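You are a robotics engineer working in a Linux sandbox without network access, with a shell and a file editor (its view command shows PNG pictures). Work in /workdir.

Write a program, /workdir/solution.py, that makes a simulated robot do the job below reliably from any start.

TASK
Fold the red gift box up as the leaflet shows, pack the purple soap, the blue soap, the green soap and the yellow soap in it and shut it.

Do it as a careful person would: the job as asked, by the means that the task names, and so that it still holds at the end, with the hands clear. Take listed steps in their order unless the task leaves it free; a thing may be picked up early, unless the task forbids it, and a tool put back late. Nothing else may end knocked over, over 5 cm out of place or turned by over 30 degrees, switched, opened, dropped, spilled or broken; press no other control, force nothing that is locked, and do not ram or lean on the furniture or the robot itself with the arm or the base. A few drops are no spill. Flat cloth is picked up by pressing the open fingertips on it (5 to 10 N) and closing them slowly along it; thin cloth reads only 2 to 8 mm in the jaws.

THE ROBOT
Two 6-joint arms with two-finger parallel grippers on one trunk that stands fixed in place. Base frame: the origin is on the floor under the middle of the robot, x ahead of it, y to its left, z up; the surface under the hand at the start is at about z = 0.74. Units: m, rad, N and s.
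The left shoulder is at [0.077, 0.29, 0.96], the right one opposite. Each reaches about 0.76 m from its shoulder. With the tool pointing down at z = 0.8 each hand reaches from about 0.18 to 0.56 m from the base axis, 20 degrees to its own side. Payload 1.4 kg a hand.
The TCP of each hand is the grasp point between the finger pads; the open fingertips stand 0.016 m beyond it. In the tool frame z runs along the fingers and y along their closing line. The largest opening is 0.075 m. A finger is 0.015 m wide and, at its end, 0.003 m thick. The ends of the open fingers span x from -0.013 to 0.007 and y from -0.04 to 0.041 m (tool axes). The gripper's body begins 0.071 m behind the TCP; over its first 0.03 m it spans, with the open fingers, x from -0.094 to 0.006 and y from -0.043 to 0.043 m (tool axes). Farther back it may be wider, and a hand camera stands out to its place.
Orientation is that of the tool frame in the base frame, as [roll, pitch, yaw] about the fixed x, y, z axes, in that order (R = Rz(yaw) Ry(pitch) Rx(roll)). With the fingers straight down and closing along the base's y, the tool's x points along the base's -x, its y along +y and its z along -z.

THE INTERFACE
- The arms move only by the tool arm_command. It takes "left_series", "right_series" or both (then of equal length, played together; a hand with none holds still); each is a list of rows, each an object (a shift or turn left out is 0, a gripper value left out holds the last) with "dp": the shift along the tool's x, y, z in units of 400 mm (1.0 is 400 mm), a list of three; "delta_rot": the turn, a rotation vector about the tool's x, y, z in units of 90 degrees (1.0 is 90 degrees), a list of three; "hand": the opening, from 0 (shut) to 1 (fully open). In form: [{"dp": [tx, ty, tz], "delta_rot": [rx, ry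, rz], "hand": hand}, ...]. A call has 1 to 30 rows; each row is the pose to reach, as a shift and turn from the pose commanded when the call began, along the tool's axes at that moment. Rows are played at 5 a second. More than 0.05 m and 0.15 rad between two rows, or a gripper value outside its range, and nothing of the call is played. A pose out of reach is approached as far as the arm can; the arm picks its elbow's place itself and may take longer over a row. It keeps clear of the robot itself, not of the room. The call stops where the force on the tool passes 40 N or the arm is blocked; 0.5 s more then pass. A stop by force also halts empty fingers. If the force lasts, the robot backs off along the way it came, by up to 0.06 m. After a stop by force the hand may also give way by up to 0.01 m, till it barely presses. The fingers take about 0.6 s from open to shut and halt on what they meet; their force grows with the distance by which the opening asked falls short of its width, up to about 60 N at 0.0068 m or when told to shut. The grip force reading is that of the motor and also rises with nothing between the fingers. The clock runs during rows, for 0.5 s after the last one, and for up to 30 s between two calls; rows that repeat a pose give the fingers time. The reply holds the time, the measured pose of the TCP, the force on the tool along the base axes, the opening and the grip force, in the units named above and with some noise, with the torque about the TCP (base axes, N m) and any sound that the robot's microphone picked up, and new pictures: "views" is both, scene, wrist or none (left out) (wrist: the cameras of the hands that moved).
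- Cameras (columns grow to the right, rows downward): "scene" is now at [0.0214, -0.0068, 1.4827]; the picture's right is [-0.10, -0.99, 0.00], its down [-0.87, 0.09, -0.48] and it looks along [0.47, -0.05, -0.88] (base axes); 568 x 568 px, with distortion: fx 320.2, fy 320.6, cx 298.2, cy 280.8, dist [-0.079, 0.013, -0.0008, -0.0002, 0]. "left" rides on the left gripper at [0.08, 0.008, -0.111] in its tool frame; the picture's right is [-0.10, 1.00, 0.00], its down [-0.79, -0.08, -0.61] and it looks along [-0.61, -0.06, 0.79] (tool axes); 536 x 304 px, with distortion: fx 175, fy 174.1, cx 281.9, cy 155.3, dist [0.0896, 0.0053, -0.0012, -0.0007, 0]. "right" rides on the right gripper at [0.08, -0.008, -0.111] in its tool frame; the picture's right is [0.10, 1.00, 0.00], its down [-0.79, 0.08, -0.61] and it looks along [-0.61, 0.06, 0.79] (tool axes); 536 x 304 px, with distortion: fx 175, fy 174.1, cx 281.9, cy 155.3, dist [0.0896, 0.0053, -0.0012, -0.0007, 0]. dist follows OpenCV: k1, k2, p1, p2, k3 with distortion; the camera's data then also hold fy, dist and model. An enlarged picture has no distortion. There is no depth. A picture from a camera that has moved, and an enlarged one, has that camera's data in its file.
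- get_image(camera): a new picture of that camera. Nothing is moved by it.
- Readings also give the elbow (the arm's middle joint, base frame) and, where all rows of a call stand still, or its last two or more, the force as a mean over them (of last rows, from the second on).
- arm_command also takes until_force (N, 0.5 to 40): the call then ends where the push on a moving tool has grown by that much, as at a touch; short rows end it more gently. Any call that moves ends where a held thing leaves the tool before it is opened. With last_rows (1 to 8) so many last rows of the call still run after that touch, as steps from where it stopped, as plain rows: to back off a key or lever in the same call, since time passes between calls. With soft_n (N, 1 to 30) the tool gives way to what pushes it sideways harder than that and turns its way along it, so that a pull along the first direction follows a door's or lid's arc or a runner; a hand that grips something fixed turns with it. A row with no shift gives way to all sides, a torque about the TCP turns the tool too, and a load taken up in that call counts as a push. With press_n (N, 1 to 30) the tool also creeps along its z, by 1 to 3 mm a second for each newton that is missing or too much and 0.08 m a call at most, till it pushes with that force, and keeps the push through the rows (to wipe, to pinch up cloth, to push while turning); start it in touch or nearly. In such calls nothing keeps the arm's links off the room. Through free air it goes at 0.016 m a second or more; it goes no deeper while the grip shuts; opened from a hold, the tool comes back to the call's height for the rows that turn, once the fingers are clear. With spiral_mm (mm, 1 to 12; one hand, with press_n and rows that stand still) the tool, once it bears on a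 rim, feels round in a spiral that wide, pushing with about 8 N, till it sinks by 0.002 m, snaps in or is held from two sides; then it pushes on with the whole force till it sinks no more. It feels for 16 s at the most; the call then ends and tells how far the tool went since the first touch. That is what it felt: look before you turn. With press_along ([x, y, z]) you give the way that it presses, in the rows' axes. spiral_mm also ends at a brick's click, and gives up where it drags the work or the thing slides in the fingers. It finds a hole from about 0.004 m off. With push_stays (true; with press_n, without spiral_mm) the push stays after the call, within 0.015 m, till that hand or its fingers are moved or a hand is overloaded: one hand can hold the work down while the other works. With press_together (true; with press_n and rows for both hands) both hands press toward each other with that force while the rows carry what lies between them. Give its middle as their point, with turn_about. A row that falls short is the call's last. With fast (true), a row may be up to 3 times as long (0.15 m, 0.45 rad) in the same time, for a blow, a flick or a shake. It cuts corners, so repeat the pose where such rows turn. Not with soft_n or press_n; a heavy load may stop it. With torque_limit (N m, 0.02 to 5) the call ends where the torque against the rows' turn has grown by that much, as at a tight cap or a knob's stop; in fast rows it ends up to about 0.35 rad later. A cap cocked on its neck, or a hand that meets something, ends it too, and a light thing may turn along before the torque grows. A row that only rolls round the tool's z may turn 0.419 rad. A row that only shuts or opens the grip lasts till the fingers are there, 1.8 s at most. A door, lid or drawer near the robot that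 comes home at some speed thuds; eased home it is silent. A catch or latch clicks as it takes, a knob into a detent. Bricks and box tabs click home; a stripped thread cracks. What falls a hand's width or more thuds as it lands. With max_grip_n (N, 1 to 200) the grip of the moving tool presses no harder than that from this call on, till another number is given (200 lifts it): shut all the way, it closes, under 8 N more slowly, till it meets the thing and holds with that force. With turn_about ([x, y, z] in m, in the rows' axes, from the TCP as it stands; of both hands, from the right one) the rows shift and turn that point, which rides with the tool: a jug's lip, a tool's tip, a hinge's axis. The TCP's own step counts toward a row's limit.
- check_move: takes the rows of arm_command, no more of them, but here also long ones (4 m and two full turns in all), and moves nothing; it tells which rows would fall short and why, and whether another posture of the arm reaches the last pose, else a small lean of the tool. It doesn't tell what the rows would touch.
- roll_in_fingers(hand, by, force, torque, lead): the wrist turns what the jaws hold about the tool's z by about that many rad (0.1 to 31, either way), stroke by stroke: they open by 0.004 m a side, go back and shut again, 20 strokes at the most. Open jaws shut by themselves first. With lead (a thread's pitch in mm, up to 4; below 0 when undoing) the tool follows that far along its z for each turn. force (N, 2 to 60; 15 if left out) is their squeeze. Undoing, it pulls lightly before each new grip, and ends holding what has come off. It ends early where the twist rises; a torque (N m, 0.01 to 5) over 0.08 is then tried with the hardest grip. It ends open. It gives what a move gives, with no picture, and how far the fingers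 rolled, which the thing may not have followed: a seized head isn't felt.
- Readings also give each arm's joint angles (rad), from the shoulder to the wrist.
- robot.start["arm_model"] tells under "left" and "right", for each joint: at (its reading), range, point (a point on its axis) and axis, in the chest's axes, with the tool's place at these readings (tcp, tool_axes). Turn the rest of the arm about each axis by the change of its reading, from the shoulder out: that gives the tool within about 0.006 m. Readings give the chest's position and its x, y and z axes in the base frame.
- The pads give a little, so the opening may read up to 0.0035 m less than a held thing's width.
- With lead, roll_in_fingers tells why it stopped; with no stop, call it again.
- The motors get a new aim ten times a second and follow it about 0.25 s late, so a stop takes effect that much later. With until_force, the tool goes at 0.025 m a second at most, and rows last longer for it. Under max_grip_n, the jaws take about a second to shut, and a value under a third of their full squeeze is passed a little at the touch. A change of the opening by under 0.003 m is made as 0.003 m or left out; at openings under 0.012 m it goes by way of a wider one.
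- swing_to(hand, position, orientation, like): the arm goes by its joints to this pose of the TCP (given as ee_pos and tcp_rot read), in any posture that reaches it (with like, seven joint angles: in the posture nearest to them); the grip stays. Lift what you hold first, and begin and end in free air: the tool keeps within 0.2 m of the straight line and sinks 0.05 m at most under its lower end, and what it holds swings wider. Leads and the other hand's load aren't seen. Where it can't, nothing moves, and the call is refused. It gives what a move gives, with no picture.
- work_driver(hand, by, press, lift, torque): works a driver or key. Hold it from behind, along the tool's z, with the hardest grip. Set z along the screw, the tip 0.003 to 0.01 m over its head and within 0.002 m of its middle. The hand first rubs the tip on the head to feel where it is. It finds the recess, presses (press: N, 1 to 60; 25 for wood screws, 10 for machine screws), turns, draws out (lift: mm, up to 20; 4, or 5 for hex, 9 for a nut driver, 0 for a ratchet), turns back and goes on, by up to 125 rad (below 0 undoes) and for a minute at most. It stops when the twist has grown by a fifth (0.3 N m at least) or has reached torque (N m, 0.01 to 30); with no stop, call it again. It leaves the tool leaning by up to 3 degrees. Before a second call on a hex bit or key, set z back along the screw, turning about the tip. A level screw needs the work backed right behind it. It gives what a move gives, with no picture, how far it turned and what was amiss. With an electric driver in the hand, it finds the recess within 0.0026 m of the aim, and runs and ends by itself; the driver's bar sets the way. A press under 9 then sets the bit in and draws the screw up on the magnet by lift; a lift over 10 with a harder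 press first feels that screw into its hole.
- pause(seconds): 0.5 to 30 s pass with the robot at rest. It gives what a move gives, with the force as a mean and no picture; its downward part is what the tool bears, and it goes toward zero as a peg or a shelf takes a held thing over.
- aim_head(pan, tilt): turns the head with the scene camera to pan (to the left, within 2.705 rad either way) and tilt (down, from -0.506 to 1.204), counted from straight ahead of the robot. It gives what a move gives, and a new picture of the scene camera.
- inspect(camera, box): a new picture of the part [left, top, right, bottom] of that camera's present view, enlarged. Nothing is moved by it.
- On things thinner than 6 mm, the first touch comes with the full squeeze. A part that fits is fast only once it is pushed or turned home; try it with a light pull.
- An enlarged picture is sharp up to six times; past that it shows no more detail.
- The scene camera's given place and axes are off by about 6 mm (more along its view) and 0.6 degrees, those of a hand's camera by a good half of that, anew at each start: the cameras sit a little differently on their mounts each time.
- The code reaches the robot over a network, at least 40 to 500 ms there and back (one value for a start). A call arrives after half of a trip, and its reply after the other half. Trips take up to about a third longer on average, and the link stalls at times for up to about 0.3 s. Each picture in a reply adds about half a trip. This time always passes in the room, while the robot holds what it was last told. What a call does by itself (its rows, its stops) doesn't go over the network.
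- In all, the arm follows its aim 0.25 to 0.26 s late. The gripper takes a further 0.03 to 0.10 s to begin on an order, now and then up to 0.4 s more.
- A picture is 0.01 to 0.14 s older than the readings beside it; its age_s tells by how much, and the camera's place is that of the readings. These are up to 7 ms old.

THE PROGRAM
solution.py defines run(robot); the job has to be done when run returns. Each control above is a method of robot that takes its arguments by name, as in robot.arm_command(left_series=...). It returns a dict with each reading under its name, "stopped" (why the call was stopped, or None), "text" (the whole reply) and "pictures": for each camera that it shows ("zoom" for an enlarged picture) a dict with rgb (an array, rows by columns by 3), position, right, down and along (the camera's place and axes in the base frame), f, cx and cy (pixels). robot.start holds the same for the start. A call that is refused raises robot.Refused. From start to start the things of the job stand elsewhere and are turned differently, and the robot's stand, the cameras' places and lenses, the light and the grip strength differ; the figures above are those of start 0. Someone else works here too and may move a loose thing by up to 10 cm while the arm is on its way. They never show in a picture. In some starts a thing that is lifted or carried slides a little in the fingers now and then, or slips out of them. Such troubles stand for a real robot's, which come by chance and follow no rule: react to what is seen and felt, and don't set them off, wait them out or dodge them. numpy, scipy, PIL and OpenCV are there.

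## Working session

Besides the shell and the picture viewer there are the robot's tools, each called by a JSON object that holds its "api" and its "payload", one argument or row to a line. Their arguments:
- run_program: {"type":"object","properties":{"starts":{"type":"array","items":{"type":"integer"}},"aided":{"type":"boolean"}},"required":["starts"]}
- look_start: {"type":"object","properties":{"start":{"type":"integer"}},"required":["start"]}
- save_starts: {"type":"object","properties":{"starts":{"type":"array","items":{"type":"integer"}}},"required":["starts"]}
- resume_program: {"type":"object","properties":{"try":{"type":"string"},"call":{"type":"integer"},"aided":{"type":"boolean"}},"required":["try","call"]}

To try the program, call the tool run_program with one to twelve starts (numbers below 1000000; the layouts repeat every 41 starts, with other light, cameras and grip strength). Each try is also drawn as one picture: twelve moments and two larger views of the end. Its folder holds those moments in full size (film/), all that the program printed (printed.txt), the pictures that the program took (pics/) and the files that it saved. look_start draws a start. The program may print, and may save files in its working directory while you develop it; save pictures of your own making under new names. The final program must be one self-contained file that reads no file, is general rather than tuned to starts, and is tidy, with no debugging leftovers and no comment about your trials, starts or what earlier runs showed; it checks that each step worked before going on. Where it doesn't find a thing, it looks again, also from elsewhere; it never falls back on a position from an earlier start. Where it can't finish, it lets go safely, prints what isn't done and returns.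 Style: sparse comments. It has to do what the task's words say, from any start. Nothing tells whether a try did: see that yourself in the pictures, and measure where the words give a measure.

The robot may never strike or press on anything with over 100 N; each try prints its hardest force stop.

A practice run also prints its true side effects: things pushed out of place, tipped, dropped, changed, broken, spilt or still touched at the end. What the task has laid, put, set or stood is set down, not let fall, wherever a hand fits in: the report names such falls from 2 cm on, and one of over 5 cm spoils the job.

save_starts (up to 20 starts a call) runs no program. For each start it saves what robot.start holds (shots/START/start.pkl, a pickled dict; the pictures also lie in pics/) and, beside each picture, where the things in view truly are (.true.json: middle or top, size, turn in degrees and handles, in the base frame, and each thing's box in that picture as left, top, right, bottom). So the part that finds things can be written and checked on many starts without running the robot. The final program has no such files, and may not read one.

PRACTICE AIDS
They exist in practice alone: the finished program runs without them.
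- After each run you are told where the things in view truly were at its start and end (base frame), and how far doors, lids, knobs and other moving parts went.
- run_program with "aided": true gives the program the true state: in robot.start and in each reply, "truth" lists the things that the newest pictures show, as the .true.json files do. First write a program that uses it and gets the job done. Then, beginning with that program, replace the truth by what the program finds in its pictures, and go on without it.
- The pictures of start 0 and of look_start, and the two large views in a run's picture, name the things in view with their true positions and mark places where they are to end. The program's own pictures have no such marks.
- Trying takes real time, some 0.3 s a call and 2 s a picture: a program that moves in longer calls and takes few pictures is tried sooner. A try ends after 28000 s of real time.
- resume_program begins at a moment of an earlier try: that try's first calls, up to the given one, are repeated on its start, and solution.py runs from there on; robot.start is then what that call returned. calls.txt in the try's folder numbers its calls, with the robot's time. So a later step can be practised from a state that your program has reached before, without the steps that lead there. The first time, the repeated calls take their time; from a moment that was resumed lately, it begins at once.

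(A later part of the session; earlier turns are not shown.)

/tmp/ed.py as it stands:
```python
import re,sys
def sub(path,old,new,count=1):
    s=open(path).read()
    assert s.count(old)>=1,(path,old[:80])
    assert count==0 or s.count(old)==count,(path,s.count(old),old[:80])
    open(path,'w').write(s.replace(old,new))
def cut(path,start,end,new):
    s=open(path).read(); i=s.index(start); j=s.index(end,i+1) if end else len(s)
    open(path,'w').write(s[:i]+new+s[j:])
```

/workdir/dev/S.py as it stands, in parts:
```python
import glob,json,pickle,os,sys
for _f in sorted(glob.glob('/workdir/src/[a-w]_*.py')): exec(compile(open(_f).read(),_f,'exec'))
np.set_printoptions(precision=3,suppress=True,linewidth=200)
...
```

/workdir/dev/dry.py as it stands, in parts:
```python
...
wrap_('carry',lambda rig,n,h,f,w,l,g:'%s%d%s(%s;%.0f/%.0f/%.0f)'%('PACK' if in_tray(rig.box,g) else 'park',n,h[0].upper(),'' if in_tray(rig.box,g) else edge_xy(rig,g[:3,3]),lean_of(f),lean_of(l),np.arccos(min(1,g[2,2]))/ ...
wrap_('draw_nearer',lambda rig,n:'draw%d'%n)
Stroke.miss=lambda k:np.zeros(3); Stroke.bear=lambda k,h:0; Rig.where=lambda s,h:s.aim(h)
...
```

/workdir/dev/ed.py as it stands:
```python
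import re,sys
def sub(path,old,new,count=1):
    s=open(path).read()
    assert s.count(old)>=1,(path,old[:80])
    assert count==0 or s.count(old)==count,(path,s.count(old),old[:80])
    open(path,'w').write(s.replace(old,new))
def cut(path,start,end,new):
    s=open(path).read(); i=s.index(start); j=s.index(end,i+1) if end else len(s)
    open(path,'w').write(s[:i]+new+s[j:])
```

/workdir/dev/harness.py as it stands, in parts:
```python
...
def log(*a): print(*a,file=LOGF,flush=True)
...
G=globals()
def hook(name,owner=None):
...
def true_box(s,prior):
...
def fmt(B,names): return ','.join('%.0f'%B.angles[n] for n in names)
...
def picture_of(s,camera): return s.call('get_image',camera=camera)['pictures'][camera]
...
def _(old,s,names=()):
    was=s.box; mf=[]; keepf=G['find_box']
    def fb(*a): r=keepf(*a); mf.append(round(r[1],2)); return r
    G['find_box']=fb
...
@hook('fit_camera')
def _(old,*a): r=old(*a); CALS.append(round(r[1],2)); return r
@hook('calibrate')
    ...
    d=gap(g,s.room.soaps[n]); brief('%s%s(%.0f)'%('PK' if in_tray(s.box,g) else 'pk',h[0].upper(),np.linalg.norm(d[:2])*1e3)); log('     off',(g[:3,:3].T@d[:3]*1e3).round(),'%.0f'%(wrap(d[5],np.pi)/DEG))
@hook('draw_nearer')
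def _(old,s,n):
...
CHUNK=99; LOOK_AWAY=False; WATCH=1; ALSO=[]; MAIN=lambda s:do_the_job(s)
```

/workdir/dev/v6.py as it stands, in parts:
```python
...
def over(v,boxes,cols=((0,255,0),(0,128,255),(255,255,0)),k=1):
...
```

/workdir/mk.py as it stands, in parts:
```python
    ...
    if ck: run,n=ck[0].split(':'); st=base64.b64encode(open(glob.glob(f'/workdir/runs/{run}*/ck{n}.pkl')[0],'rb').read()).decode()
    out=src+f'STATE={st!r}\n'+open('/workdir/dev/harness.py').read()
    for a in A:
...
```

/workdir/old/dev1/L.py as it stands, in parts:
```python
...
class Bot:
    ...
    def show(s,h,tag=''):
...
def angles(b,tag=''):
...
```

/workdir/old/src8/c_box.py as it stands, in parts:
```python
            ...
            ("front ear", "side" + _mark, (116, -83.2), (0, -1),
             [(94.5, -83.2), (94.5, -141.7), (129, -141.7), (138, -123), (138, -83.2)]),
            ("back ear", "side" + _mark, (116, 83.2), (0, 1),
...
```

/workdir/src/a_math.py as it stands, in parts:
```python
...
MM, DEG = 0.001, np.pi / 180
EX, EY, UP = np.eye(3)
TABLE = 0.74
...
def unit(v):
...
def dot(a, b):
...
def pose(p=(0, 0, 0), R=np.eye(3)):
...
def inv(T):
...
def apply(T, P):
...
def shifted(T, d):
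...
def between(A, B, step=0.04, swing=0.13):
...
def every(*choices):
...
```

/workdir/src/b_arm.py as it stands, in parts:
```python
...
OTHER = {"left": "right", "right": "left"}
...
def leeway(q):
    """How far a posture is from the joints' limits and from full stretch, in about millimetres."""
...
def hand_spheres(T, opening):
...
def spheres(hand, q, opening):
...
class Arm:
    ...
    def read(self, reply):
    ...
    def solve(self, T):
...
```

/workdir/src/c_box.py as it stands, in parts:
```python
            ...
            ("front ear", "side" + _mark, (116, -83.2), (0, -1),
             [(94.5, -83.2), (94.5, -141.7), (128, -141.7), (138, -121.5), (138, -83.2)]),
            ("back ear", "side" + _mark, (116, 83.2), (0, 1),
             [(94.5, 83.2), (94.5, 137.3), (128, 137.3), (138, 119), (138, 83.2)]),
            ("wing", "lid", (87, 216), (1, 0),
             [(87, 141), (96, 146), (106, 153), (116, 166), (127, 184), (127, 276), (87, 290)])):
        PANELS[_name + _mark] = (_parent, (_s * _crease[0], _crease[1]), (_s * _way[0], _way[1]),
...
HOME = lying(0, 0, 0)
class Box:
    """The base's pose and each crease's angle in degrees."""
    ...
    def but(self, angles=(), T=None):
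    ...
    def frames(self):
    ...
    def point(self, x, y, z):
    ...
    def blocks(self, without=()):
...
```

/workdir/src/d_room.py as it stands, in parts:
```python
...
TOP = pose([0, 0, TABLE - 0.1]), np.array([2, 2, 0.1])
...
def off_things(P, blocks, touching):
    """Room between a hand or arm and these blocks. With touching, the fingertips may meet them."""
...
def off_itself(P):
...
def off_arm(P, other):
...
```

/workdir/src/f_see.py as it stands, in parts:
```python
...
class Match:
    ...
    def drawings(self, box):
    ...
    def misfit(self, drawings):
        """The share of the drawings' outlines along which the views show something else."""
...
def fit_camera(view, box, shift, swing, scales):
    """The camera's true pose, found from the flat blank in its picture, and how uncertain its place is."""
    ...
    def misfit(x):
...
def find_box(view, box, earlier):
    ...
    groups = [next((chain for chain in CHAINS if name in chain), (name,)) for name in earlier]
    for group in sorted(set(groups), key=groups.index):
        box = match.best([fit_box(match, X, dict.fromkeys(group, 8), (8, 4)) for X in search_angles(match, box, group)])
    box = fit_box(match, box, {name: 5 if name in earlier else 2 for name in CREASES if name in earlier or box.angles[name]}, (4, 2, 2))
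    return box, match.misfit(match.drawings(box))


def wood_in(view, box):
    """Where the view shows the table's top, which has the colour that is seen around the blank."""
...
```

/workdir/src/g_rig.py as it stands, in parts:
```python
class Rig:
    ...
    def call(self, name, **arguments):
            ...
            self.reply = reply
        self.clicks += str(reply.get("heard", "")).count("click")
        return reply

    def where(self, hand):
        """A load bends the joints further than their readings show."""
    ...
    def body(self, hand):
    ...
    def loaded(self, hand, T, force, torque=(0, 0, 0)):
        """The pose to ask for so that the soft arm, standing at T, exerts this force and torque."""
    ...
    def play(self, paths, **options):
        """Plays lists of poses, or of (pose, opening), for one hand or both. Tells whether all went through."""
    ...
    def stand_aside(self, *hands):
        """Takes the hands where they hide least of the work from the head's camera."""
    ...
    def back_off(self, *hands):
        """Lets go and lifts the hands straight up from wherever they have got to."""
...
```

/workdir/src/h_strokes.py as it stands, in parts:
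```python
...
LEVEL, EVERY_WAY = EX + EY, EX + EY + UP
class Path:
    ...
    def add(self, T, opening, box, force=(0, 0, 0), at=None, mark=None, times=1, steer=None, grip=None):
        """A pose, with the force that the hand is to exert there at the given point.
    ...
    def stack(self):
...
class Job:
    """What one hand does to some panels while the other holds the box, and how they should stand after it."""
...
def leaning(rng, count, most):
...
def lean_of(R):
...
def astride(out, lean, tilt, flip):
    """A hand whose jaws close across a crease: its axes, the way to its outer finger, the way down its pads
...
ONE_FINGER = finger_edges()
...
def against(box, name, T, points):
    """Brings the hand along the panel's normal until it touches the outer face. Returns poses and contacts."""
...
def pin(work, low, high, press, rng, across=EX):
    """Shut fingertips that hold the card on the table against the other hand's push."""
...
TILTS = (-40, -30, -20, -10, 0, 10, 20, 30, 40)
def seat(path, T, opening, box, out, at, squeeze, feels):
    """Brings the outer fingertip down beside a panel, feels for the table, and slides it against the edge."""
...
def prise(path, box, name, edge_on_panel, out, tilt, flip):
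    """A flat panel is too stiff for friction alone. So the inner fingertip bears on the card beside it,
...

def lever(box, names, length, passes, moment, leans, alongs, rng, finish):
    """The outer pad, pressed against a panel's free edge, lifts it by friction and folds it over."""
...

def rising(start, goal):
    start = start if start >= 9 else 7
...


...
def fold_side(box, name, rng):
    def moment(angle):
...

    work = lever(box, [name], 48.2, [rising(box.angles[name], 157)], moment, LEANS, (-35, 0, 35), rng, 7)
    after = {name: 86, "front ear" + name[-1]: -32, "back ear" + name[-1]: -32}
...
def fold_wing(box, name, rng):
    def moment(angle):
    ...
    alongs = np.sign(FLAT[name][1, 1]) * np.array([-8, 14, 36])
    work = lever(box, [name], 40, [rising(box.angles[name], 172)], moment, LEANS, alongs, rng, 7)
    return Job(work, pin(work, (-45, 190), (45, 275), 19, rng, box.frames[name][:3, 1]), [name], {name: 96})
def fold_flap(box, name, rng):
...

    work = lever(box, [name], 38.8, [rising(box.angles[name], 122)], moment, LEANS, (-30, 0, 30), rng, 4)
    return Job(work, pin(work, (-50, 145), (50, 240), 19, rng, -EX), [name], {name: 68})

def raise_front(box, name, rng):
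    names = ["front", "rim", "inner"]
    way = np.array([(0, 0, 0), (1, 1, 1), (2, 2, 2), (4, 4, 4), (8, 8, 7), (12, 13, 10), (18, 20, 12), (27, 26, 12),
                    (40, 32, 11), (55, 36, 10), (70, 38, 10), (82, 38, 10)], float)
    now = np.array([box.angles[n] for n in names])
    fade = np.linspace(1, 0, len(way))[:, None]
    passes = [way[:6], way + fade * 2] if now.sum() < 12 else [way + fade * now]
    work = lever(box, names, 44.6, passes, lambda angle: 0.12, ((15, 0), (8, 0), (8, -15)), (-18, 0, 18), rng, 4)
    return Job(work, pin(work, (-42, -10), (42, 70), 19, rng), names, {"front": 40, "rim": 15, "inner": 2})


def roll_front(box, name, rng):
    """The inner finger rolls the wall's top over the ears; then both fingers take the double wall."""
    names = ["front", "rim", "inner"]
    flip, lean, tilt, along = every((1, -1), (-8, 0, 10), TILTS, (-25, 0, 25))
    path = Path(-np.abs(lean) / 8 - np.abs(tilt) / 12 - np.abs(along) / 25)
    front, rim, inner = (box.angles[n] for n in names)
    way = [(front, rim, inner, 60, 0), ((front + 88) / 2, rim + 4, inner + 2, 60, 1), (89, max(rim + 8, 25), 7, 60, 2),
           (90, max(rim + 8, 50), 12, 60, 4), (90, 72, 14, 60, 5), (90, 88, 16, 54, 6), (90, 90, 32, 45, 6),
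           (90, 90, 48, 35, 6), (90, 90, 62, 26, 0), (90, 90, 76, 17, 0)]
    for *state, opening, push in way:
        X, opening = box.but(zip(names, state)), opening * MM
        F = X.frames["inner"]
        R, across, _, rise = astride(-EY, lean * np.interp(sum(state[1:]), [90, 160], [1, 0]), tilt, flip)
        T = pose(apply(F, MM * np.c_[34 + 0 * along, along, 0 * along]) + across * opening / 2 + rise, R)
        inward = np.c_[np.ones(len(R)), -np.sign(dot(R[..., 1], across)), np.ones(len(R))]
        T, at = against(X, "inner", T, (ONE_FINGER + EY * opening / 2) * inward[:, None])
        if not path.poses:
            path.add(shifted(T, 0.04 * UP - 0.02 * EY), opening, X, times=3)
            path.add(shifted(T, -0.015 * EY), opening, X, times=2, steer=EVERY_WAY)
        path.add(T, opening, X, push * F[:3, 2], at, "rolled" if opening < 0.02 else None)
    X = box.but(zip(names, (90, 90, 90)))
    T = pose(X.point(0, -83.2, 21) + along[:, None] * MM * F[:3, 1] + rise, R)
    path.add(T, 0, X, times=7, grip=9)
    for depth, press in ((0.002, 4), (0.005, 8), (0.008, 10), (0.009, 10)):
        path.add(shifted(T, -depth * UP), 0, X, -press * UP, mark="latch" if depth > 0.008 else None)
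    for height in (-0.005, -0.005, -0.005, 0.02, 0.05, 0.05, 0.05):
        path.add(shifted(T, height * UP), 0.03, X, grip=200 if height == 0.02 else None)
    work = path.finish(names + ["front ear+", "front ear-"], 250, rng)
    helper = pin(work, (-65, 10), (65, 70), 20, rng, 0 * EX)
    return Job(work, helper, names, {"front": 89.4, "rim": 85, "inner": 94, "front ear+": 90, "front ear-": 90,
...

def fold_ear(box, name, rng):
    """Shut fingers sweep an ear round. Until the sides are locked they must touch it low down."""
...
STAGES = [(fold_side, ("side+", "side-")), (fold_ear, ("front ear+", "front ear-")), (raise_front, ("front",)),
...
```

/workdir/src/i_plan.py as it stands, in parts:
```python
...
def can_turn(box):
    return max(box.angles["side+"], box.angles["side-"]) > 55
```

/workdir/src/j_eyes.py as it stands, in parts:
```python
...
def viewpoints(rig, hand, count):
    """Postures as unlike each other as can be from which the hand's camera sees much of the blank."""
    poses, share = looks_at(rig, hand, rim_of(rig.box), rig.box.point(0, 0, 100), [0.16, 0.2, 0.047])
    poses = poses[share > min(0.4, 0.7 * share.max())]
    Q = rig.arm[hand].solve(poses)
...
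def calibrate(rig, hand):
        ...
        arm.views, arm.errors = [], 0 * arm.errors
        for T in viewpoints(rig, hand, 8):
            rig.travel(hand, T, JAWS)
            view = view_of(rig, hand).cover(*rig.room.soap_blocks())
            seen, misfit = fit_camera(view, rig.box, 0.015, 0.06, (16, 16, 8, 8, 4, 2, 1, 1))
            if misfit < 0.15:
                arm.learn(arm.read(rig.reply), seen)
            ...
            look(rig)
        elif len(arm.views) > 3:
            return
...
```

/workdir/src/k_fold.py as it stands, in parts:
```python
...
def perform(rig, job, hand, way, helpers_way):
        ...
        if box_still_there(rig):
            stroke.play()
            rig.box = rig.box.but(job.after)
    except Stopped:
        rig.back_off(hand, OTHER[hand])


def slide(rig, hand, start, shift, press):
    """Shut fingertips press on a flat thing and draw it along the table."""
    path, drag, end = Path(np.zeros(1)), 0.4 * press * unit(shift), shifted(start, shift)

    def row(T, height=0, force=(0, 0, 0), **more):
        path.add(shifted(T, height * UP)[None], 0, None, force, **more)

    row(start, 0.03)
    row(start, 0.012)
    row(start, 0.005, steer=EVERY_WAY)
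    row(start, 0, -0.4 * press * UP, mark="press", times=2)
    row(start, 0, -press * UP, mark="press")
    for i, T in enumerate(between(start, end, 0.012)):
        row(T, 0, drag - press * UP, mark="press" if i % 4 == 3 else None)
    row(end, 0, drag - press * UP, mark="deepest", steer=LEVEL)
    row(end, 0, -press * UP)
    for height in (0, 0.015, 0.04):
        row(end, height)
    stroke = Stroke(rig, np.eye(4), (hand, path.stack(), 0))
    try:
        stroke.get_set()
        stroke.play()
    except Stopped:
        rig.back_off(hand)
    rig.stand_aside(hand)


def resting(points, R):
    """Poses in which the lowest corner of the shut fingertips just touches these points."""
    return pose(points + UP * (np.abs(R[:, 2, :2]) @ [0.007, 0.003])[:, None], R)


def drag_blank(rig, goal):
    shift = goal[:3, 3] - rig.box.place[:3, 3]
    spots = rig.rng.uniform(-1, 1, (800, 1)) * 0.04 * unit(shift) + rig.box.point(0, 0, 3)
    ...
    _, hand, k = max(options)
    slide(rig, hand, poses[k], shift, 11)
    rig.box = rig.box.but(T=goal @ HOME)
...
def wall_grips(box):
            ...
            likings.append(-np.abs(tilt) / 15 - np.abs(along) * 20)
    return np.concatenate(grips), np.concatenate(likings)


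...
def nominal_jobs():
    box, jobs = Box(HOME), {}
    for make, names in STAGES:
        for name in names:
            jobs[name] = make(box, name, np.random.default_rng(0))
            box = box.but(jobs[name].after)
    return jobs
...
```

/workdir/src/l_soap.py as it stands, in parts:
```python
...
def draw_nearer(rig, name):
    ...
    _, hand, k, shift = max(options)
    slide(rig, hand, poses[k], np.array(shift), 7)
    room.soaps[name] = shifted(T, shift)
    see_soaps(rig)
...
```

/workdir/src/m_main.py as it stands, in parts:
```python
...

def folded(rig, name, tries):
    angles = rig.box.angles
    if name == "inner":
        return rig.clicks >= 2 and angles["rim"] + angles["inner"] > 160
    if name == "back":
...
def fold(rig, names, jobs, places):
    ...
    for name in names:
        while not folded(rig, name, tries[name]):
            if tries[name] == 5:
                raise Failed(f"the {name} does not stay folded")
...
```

```bash
cd /workdir && cat > /tmp/e1.py <<'EOF'
exec(open('/workdir/dev/ed.py').read())
S='/workdir/src/'
sub(S+'c_box.py','(129, -141.7), (138, -123)','(128, -141.7), (138, -121.5)')
sub(S+'c_box.py','(94.5, 137.3), (128, 137.3), (138, 119)','(94.5, 139.7), (128, 139.7), (138, 119.5)')
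sub(S+'c_box.py','(87, 141), (96, 146), (106, 153), (116, 166)','(87, 143), (96, 145.5), (106, 152), (116, 165)')
sub(S+'j_eyes.py','''            seen, misfit = fit_camera(view, rig.box, 0.015, 0.06, (16, 16, 8, 8, 4, 2, 1, 1))
            if misfit < 0.15:''','''            seen, doubt = fit_camera(view, rig.box, 0.015, 0.06, (16, 16, 8, 8, 4, 2))
            if doubt < 0.002:''')
sub(S+'j_eyes.py','viewpoints(rig, hand, 8)','viewpoints(rig, hand, 10)')
sub(S+'j_eyes.py','rig.box.point(0, 0, 100), [0.16, 0.2, 0.047]','rig.box.point(0, 0, 120), [0.16, 0.2, 0.05]')
sub(S+'j_eyes.py','min(0.4, 0.7 * share.max())','min(0.45, 0.7 * share.max())')
sub(S+'j_eyes.py','len(arm.views) > 3','len(arm.views) > 4')
sub(S+'f_see.py','''    for group in sorted(set(groups), key=groups.index):
''','''    groups = sorted(set(groups), key=groups.index)
    for group in groups * min(len(groups), 2):
''')
sub(S+'f_see.py','''    return box, match.misfit(match.drawings(box))


def wood_in''','''    # The rim is too narrow for its own angle to show.
    both = box.angles["rim"] + box.angles["inner"]
    rim = np.interp(both, [0, 30, 105, 180], [0, 26, 45, 86])
    return box.but({"rim": rim, "inner": both - rim}), match.misfit(match.drawings(box))


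def wood_in''')
sub(S+'g_rig.py','''str(reply.get("heard", "")).count("click")''','''reply["text"].count("click")''')
sub(S+'k_fold.py','''    return np.concatenate(grips), np.concatenate(likings)
''','''    return np.concatenate(grips), np.concatenate(likings)
''')
sub(S+'i_plan.py','''    return max(box.angles["side+"], box.angles["side-"]) > 55''','''    return any(55 < box.angles[name] < 110 for name in ("side+", "side-"))''')
# lever: one pass
cut(S+'h_strokes.py','def lever(','def rising(','''def lever(box, names, length, angles, moment, leans, alongs, rng, finish):
    """The outer pad, pressed against a panel's free edge, lifts it by friction and folds it over."""
    name, out = names[-1], np.cross(box.frames[names[0]][:3, 1], UP)
    flip, which, tilt, along = every((1, -1), range(len(leans)), TILTS, alongs)
    first, last = np.array(leans, float)[which.astype(int)].T
    edge_on_panel = MM * np.c_[length + 0 * along, along, -1.5 + 0 * along]
    line = apply(box.frames[name], edge_on_panel) @ np.cross(UP, out)
    path = Path(-np.abs(first - 12) / 6 - np.abs(tilt) / 14 - np.abs(along - np.mean(alongs)) / 40, line)
    if len(names) == 1 and box.angles[name] < 9:
        prise(path, box, name, edge_on_panel, out, tilt, flip)
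    start, top = sum(angles[0]), max(sum(angles[-1]), 100)
    squeeze, steps = np.interp(start, [0, 7, 40], [9, 7, 2]), []
    for state in angles:
        X, angle = box.but(zip(names, state)), sum(state)
        F = X.frames[name]
        R, across, down, rise = astride(out, first + (last - first) * max(0, angle - 60) / (top - 60), tilt, flip)
        opening = np.interp(angle, [30, 80], [0.05, 0.03])
        edge = apply(F, edge_on_panel)
        if not steps:
            below = min(0.014, edge[0, 2] - TABLE)
        depth = np.interp(angle - start, [25, 60], [below, 0.012]) if start > 3 else below
        on_edge = (across @ F[:3, 0] > 0)[:, None]
        tip = edge + depth * np.where(on_edge, down, -F[:3, 0])
        at = np.where(on_edge, edge, tip)
        push = moment(angle) / ((at - F[:3, 3]) @ F[:3, :1]) * min(1, (angle - start) / (14 + 0.5 * start))
        force = push * F[:3, 2] - np.interp(angle - start, [20, 60], [squeeze, 1 if start > 3 else 6]) * F[:3, 0]
        steps.append((pose(tip - across * opening / 2 + rise, R), opening, X, force, at))
    T, opening, X, _, at = steps[0]
    seat(path, T, opening, X, out, at, squeeze, (4, 13) if start < 3 else (5,) if below < 0.014 else ())
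    for down in (2, 0.6):
        path.add(T, opening, X, -down * UP - 1.1 * squeeze * out, at)
    check = start < 30
    for state, step in zip(angles[1:], steps[1:]):
        if check and sum(state) >= start + 21:
            path.add(*step, "held", steer=UP)
            check = False
        elif sum(state) > start + 30 and start > 3:
            path.add(*step, "deepest" if state is angles[-1] else None, steer=EVERY_WAY)
        else:
            path.add(*step)
    for T, opening, X, _, _ in steps[::-1][:finish]:
        path.add(T, opening, X)
    path.add(shifted(T, 0.025 * UP + 0.008 * out), opening, X)
    path.add(shifted(T, 0.045 * UP + 0.012 * out), opening, X, times=3)
    return path.finish(names, 250, rng)


''')
sub(S+'h_strokes.py','[rising(box.angles[name], 157)]','rising(box.angles[name], 157)')
sub(S+'h_strokes.py','[rising(box.angles[name], 172)]','rising(box.angles[name], 172)')
sub(S+'h_strokes.py','[rising(box.angles[name], 122)]','rising(box.angles[name], 122)')
cut(S+'h_strokes.py','def raise_front(','def fold_ear(','''def raise_front(box, name, rng):
    """Lying flat, the wall buckles as it is lifted. That leaves a gap under its edge for a second stroke."""
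    names = ["front", "rim", "inner"]
    now = np.array([box.angles[n] for n in names])
    if now @ [2, 1, 1] < 9:
        way = [(0, 0, 0), (1, 1, 1), (2, 2, 2), (4, 4, 4), (6, 9, 7), (7, 16, 10), (7, 25, 13), (7, 35, 15)]
        after, finish = (1, 18, 3), 2
    else:
        way = np.array([(0, 0, 0), (1, 1, 1), (2, 2, 2), (4, 4, 4), (8, 8, 7), (12, 13, 10), (18, 20, 12), (27, 26, 12),
                        (42, 30, 11), (57, 32, 10), (72, 32, 10), (84, 32, 10)])
        way = list(way + np.linspace(1, 0, len(way))[:, None] * np.maximum(now, 1.5))
        after, finish = (40, 15, 2), 4
    work = lever(box, names, 44.6, way, lambda angle: 0.12, ((15, 0), (8, 0), (8, -15)), (-18, 0, 18), rng, finish)
    return Job(work, pin(work, (-42, -10), (42, 70), 19, rng), names, dict(zip(names, after)))


def roll_front(box, name, rng):
    """The inner finger rolls the wall's top over the ears; then both fingers take the double wall."""
    names = ["front", "rim", "inner"]
    flip, lean, tilt, along = every((1, -1), (-8, 0, 10), TILTS, (-25, 0, 25))
    path = Path(-np.abs(lean) / 8 - np.abs(tilt) / 12 - np.abs(along) / 25)
    now = np.array([box.angles[n] for n in names])
    way = [(0, 0, 0, 60, 0), ((now[0] + 88) / 2, 0, 0, 60, 1), (89, 25, 7, 60, 2), (90, 50, 12, 60, 4), (90, 62, 22, 60, 5),
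           (90, 62, 42, 54, 5), (90, 62, 62, 45, 5), (90, 62, 80, 35, 5), (90, 62, 94, 26, 0), (90, 62, 106, 17, 0)]
    for *state, opening, push in way:
        state = np.maximum(state, now + push * np.array([0, 2, 2]))
        X, opening = box.but(zip(names, state)), opening * MM
        F = X.frames["inner"]
        R, across, _, rise = astride(-EY, lean * np.interp(sum(state[1:]), [90, 160], [1, 0]), tilt, flip)
        T = pose(apply(F, MM * np.c_[34 + 0 * along, along, 0 * along]) + across * opening / 2 + rise, R)
        inward = np.c_[np.ones(len(R)), -np.sign(dot(R[..., 1], across)), np.ones(len(R))]
        T, at = against(X, "inner", T, (ONE_FINGER + EY * opening / 2) * inward[:, None])
        if not path.poses:
            path.add(shifted(T, 0.04 * UP - 0.02 * EY), opening, X, times=3)
            path.add(shifted(T, -0.015 * EY + 0.004 * F[:3, 2] * -1), opening, X, times=2, steer=EVERY_WAY)
        path.add(T, opening, X, push * F[:3, 2], at, "rolled" if opening < 0.02 else None)
    X = box.but(zip(names, (90, 90, 90)))
    T = pose(X.point(0, -83.2, 21) + along[:, None] * MM * F[:3, 1] + rise, R)
    path.add(T, 0, X, times=4)
    path.add(T, 0, X, times=3, grip=9)
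    for depth, press in ((0.002, 4), (0.004, 7), (0.005, 7), (0.005, 7), (0.005, 7)):
        path.add(shifted(T, -depth * UP), 0, X, -press * UP)
    path.marks[len(path.poses)] = "latch"
    work = path.finish(names + ["front ear+", "front ear-"], 250, rng)
    helper = pin(work, (-65, 10), (65, 70), 20, rng, 0 * EX)
    return Job(work, helper, names, {"front": 89.4, "rim": 85, "inner": 94, "front ear+": 90, "front ear-": 90,
                                     "side+": 89, "side-": 89})


''')
sub(S+'h_strokes.py','-0.015 * EY + 0.004 * F[:3, 2] * -1','-0.012 * EY - 0.005 * F[:3, 2]')
sub(S+'k_fold.py','''            stroke.play()
            rig.box = rig.box.but(job.after)
    except Stopped:
        rig.back_off(hand, OTHER[hand])
''','''            stroke.play()
            rig.box = rig.box.but(job.after)
            if "latch" in job.work.marks.values():
                latch(rig, hand)
    except Stopped:
        rig.back_off(hand, OTHER[hand])


def latch(rig, holder):
    """While one hand holds the double wall, the other bears down on its top till the tabs click home."""
    hand, clicks = OTHER[holder], rig.clicks
    for across in (-82, -80, -84):
        R = leaning(rig.rng, 5000, 55)
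        poses = resting(rig.box.point(0, across, 53) + rig.rng.uniform(-0.08, 0.08, (len(R), 1)) * rig.box.T[:3, 0], R)
        merit = np.minimum(rig.merit(hand, poses, 0, touching=True), rig.merit(hand, shifted(poses, 0.03 * UP), 0))
        asked = rig.arm[hand].solve(rig.loaded(hand, poses, -24 * UP))
        P = spheres(hand, asked, 0)
        merit = np.minimum.reduce([merit, leeway(asked), off_itself(P) / MM, off_arm(P, rig.body(holder)) / MM + 3])
        value = np.where(merit > 0, np.minimum(merit, 8) + 15 * np.abs(R[:, :, 0] @ rig.box.T[:3, 1]) - lean_of(R) / 12, -99)
        if value.max() > -99:
            press(rig, hand, poses[np.argmax(value)], 24)
        if rig.clicks > clicks:
            break
    rig.back_off(holder)


def press(rig, hand, start, force, shift=0 * UP):
    """Shut fingertips bear down on a thing, and draw it along the table if a shift is given."""
    path, end = Path(np.zeros(1)), shifted(start, shift)

    def row(T, height=0, force=(0, 0, 0), **more):
        path.add(shifted(T, height * UP)[None], 0, None, force, **more)

    row(start, 0.03)
    row(start, 0.012)
    row(start, 0.005, steer=EVERY_WAY)
    row(start, 0, -0.4 * force * UP, mark="press", times=2)
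    row(start, 0, -force * UP, mark="press", times=2)
    if shift.any():
        pull = force * (0.4 * unit(shift) - UP)
        for i, T in enumerate(between(start, end, 0.012)):
            row(T, 0, pull, mark="press" if i % 4 == 3 else None)
        row(end, 0, pull, mark="deepest", steer=LEVEL)
    row(end, 0, -force * UP)
    for height in (0, 0.015, 0.04):
        row(end, height)
    stroke = Stroke(rig, np.eye(4), (hand, path.stack(), 0))
    try:
        stroke.get_set()
        stroke.play()
    except Stopped:
        rig.back_off(hand)
''')
cut(S+'k_fold.py','def slide(','def resting(','')
sub(S+'k_fold.py','slide(rig, hand, poses[k], shift, 11)','press(rig, hand, poses[k], 11, shift)')
sub(S+'l_soap.py','''    slide(rig, hand, poses[k], np.array(shift), 7)
''','''    press(rig, hand, poses[k], 7, np.array(shift))
    rig.stand_aside(hand)
''')
sub(S+'m_main.py','rig.clicks >= 2 and angles["rim"] + angles["inner"] > 160','angles["front"] > 80 and angles["rim"] + angles["inner"] > 160')
sub(S+'m_main.py','tries[name] == 5','tries[name] == 8')
sub('/workdir/dev/harness.py','CALS.append(round(r[1],2))','CALS.append(round(r[1]*1e3,1))')
sub('/workdir/dev/harness.py','mf.append(round(r[1],2))','mf.append(round(float(r[1]),2))')
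sub('/workdir/dev/harness.py',"@hook('draw_nearer')","""@hook('press')
def _(old,s,h,T,f,shift=0*UP):
    if shift.any(): return old(s,h,T,f,shift)
    W=inv(s.box.T)@T; log('  press',h,(W[:3,3]*1e3).round(),'z',W[:3,2].round(2),'x',W[:3,0].round(2)); BRIEF.append('prs'); old(s,h,T,f)
    if AIDED: picture_of(s,'scene'); log('     true',fmt(true_box(s,s.box)[0],['front','rim','inner']))
@hook('draw_nearer')""")
EOF
python /tmp/e1.py && cat dev/S.py dev/fake.py | head -30; grep -n "ENOUGH\[" src/m_main.py; sed -i 's/heard=.click click. if k.get(.max_grip_n.)==9 else ..)/heard="")/; s/text=..,heard/text="click" if k.get("max_grip_n")==200 else "",heard/' dev/dry.py; grep -n click dev/dry.py
```

```text
import glob,json,pickle,os,sys
for _f in sorted(glob.glob('/workdir/src/[a-w]_*.py')): exec(compile(open(_f).read(),_f,'exec'))
np.set_printoptions(precision=3,suppress=True,linewidth=200)
def load(p):
    c=json.load(open(p+'.json')); c={k:(np.array(v) if isinstance(v,list) else v) for k,v in c.items()}
    c['rgb']=cv2.imread(p+'.png')[:,:,::-1].copy(); return c
def start(s): return pickle.load(open(f'/workdir/shots/{s}/start.pkl','rb'))
def truth(s): return json.load(open(f'/workdir/shots/{s}/pics/000_scene.true.json'))['things']
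exec(open('/workdir/dev/lay.py').read().split("if __name__")[0])
class FakeRobot:
    def __init__(s,n): s.start=start(n)
def fixtures(edge,y):
    return [(edge@pose([0.343,y,0],turn([0,34*DEG,0]))@pose([0.1,0,0.165]),np.array([0.1,0.21,0.165])),(edge@pose([0.63,0,0]),np.array([0.1,2,2]))]
def fake(n):
    L=LAY[n%41]; r=Rig(FakeRobot(n)); r.room.edge=L['edge']; r.room.fixtures=fixtures(L['edge'],apply(inv(L['edge']),L['leaflet'][:3,3])[1]); r.box=Box(L['T'])
    r.room.deep=0.53; r.room.ends=(L['ends'][1]-1.22,L['ends'][1]-0.005); r.room.soaps=dict(enumerate(L['soaps'])); return r
def all_jobs(rng):
    B=Box(HOME); J=[]
    for make,names in STAGES:
        for n in names: j=make(B,n,rng); B=B.but(j.after); J.append((n,j))
    return J
def explain(r,j,place,b):
    sc,h,a,c=b
    if h is None: print('none'); return
    S={}
    for tag,hand,path,w in(('W',h,j.work,a),('H',OTHER[h],j.helper,c)):
        T=place@path.poses[w]; q=r.arm[hand].solve(T); qa=q+give(hand,q,loads_at(place,path.loads[w])); P,Q=spheres(hand,q,path.openings),spheres(hand,qa,path.openings); S[tag]=P,Q
        k=len(T)//3; z=path.poses[w,k,:3,2]
        print('  ',tag,hand[0],'lik %.1f spare %.0f lee %.0f/%.0f fix %.0f self %.0f/%.0f'%(path.liking[w],path.spare[w],leeway(q).min(),leeway(qa).min(),r.room.off_fixtures(P).min()*1e3,off_itself(P).min()*1e3,off_itself(Q).min()*1e3),'z',z.round(2),'x',path.poses[w,k,:3,0].round(1),'p',(path.poses[w,k,:2,3]*1e3).round(),'q',qa[np.argmin(leeway(qa))].round(2))
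    print('   score %.1f fit %.0f arms %.0f/%.0f'%(sc,box_fits(r.room,j.corners,place),*[apart(S['W'][i],RADII,S['H'][i],RADII).min()*1e3-8 for i in(0,1)]))
13:    return angles[name] >= ENOUGH[name.rstrip("+-")] - 3 * tries
9:        r=dict(s.r,stopped=None,text="click" if k.get("max_grip_n")==200 else "",heard=""); s.calls+=1
```

```bash
cd /workdir && export OMP_NUM_THREADS=1 OPENBLAS_NUM_THREADS=1 && sed -i 's/- 3 \* tries/- 3 * min(tries, 3)/' src/m_main.py && cat > dev/x_full.py <<'EOF'
WATCH=1
@hook('perform')
def _(old,s,job,h,a,b):
    roll='side+' in job.after and 'rim' in job.after; back='back' in job.after; lid=back and job.after['back']>60
    G.update(CHUNK=2 if lid or back else 99,WATCH=3 if lid else 2 if back else 1,ALSO=['front ear+','front ear-'] if roll else ['front','wing+','wing-','back ear+','back ear-'] if lid else []); old(s,job,h,a,b); G['CHUNK']=99
EOF
sed -i "s/^wrap_('draw_nearer'/wrap_('press',lambda rig,h,T,f,s=0:'prs%d,%.1f'%(lean_of(T),abs(T[:3,0]@rig.box.T[:3,1])) if f>20 else '')\nwrap_('draw_nearer'/" dev/dry.py
sed -i "s/^for _n,_f in list(MAKERS.items()).*/for _n,_f in list(MAKERS.items()): MAKERS[_n]=lambda box,name,rng:JOBS[name] if name!='front' or box.angles['rim']<9 else raise_front(box,name,rng)/" dev/dry.py
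(timeout 500 python dev/dry.py 26 0 & timeout 500 python dev/dry.py 3 21; wait) 2>&1 | cut -c1-600
```

```text
/workdir/src/h_strokes.py:119: RuntimeWarning: Mean of empty slice.
  pushes = work.loads[:, :, :3].mean(0) * LEVEL
numpy/_core/_methods.py:136: RuntimeWarning: invalid value encountered in divide
  ret = um.true_divide(
/workdir/src/h_strokes.py:119: RuntimeWarning: Mean of empty slice.
  pushes = work.loads[:, :, :3].mean(0) * LEVEL
numpy/_core/_methods.py:136: RuntimeWarning: invalid value encountered in divide
  ret = um.true_divide(
3 FAILED there is no place on the table where the inner can be folded | rows 16 calls 2 16s
26 FAILED there is no place on the table where the inner can be folded | rows 18 calls 2 32s
0 FAILED there is no place on the table where the inner can be folded | rows 13 calls 2 19s
21 FAILED there is no place on the table where the inner can be folded | rows 9 calls 2 42s
```

```bash
cd /workdir && cat > /tmp/t.py <<'EOF'
exec(open('/workdir/dev/S.py').read())
B=Box(HOME).but({'side+':86,'side-':86,'front ear+':77,'front ear-':77,'front':40,'rim':15,'inner':2,'back ear+':-32,'back ear-':-32})
old=Path.finish
def fin(s,moving,most,rng,allowed=True):
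    for i in range(len(s.boxes)):
        T=s.poses[i]; P=hand_spheres(T,s.openings[i]); sp=off_things(P,[TOP]+s.boxes[i].blocks(moving),True)/MM
        print(i,(T[len(T)//4,:3,3]-[0,0,TABLE]).round(3),round(s.openings[i],3),(sp>0).mean().round(2))
    raise SystemExit
Path.finish=fin
roll_front(B,'inner',np.random.default_rng(0))
EOF
python /tmp/t.py
```

```text
0 [ 0.    -0.246  0.074] 0.06 1.0
1 [ 0.    -0.246  0.074] 0.06 1.0
2 [ 0.    -0.246  0.074] 0.06 1.0
3 [ 0.    -0.242  0.031] 0.06 1.0
4 [ 0.    -0.242  0.031] 0.06 1.0
5 [ 0.    -0.226  0.034] 0.06 1.0
6 [ 0.    -0.15   0.085] 0.06 1.0
7 [ 0.    -0.101  0.087] 0.06 1.0
8 [ 0.    -0.083  0.073] 0.06 1.0
9 [ 0.    -0.077  0.058] 0.06 1.0
10 [ 0.    -0.074  0.046] 0.054 0.95
11 [ 0.    -0.074  0.035] 0.045 0.85
12 [ 0.    -0.076  0.027] 0.035 0.85
13 [ 0.    -0.078  0.022] 0.026 0.78
14 [ 0.   -0.08  0.02] 0.017 0.74
15 [ 0.    -0.083  0.021] 0 0.74
16 [ 0.    -0.083  0.021] 0 0.74
17 [ 0.    -0.083  0.021] 0 0.74
18 [ 0.    -0.083  0.021] 0 0.74
19 [ 0.    -0.083  0.021] 0 0.74
20 [ 0.    -0.083  0.021] 0 0.74
21 [ 0.    -0.083  0.021] 0 0.74
22 [ 0.    -0.083  0.019] 0 0.74
23 [ 0.    -0.083  0.017] 0 0.74
24 [ 0.    -0.083  0.016] 0 0.74
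25 [ 0.    -0.083  0.016] 0 0.74
26 [ 0.    -0.083  0.016] 0 0.74
```

```bash
cd /workdir && export OMP_NUM_THREADS=1 OPENBLAS_NUM_THREADS=1 && cat > /tmp/e1.py <<'EOF'
exec(open('/workdir/dev/ed.py').read())
S='/workdir/src/'
sub(S+'m_main.py','''def folded(rig, name, tries):
    angles = rig.box.angles
''','''def folded(box, name, tries=0):
    angles = box.angles
''')
sub(S+'m_main.py','folded(rig, name, tries[name])','folded(rig.box, name, tries[name])')
sub(S+'k_fold.py','''    for make, names in STAGES:
        for name in names:
            jobs[name] = make(box, name, np.random.default_rng(0))
''','''    for name, make in MAKERS.items():
        while not folded(box, name):
            jobs[name] = make(box, name, np.random.default_rng(0))
''')
EOF
python /tmp/e1.py; sed -i "s/^for _n,_f in list(MAKERS.items()).*/for _n,_f in list(MAKERS.items()): MAKERS[_n]=lambda box,name,rng:JOBS[name] if name!='front' or box.angles['rim']>9 else raise_front(box,name,rng)/" dev/dry.py
(timeout 500 python dev/dry.py 26 0 & timeout 500 python dev/dry.py 3 21; wait) 2>&1 | cut -c1-600
```

```text
3 park0L(45,359;0/0/0) park1L(45,459;21/21/0) drag[170,0]  side+L side-R fe+L tow[95,0] fe-L frontL frontL frontL be-R tow[170,225] be+R wing+L wing-R flapR backR PACK0L(;0/0/0) PACK1L(;21/21/0) draw2  PACK2R(;36/17/18) draw3  PACK3L(;42/33/9) backR OK | rows 2030 calls 283 34s
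26 park0L(95,332;0/0/0) side-L tow[145,0] side+L fe+L tow[145,0] fe-L frontL frontL frontL prs50,0.6 be+R be-L wing+R tow[95,0] wing-L flapR backR PACK1L(;7/7/0) PACK0L(;7/7/0) PACK3L(;21/32/15) PACK2L(;7/14/12) backR OK | rows 2045 calls 262 35s
0 park2L(45,344;0/0/0) park1L(220,394;0/0/0) park3R(245,-206;42/42/0) park0L(320,369;14/14/0) drag[120,45]  side+L side-R fe+L tow[120,90] fe-L frontL frontL frontL prs43,0.7 be-R tow[170,225] be+R wing+L wing-R flapR backR PACK2L(;11/0/0) PACK1L(;7/7/0) PACK0L(;21/32/15) draw3  draw3  draw3  park3R(170,19;49/49/0) park3R(170,19;49/49/0) park3R(170,19;49/49/0) park3R(170,19;49/49/0) park3R(170,19;49/49/0) park3R(170,19;49/49/0) park3R(170,19;49/49/0) park3R(170,19;49/49/0) park3R(170,19;49/49/0) park3R(170,19;49/49/0) park3R(170,19;49/49/0) park3R(170,19;49/49/0) park3R(170,19;49/49/0) park3R(
21 park2L(245,402;0/0/0) park3L(45,377;0/0/0) park0L(195,502;42/42/0) drag[145,90]  side+L tow[120,90] side-R fe+L tow[120,90] fe-L frontL frontL frontL prs52,0.7 be-R be+R tow[170,225] wing+L wing-R flapR backR PACK2L(;0/0/0) PACK3L(;7/7/0) PACK1L(;21/32/15) PACK0L(;7/14/12) backR OK | rows 2072 calls 283 50s
```

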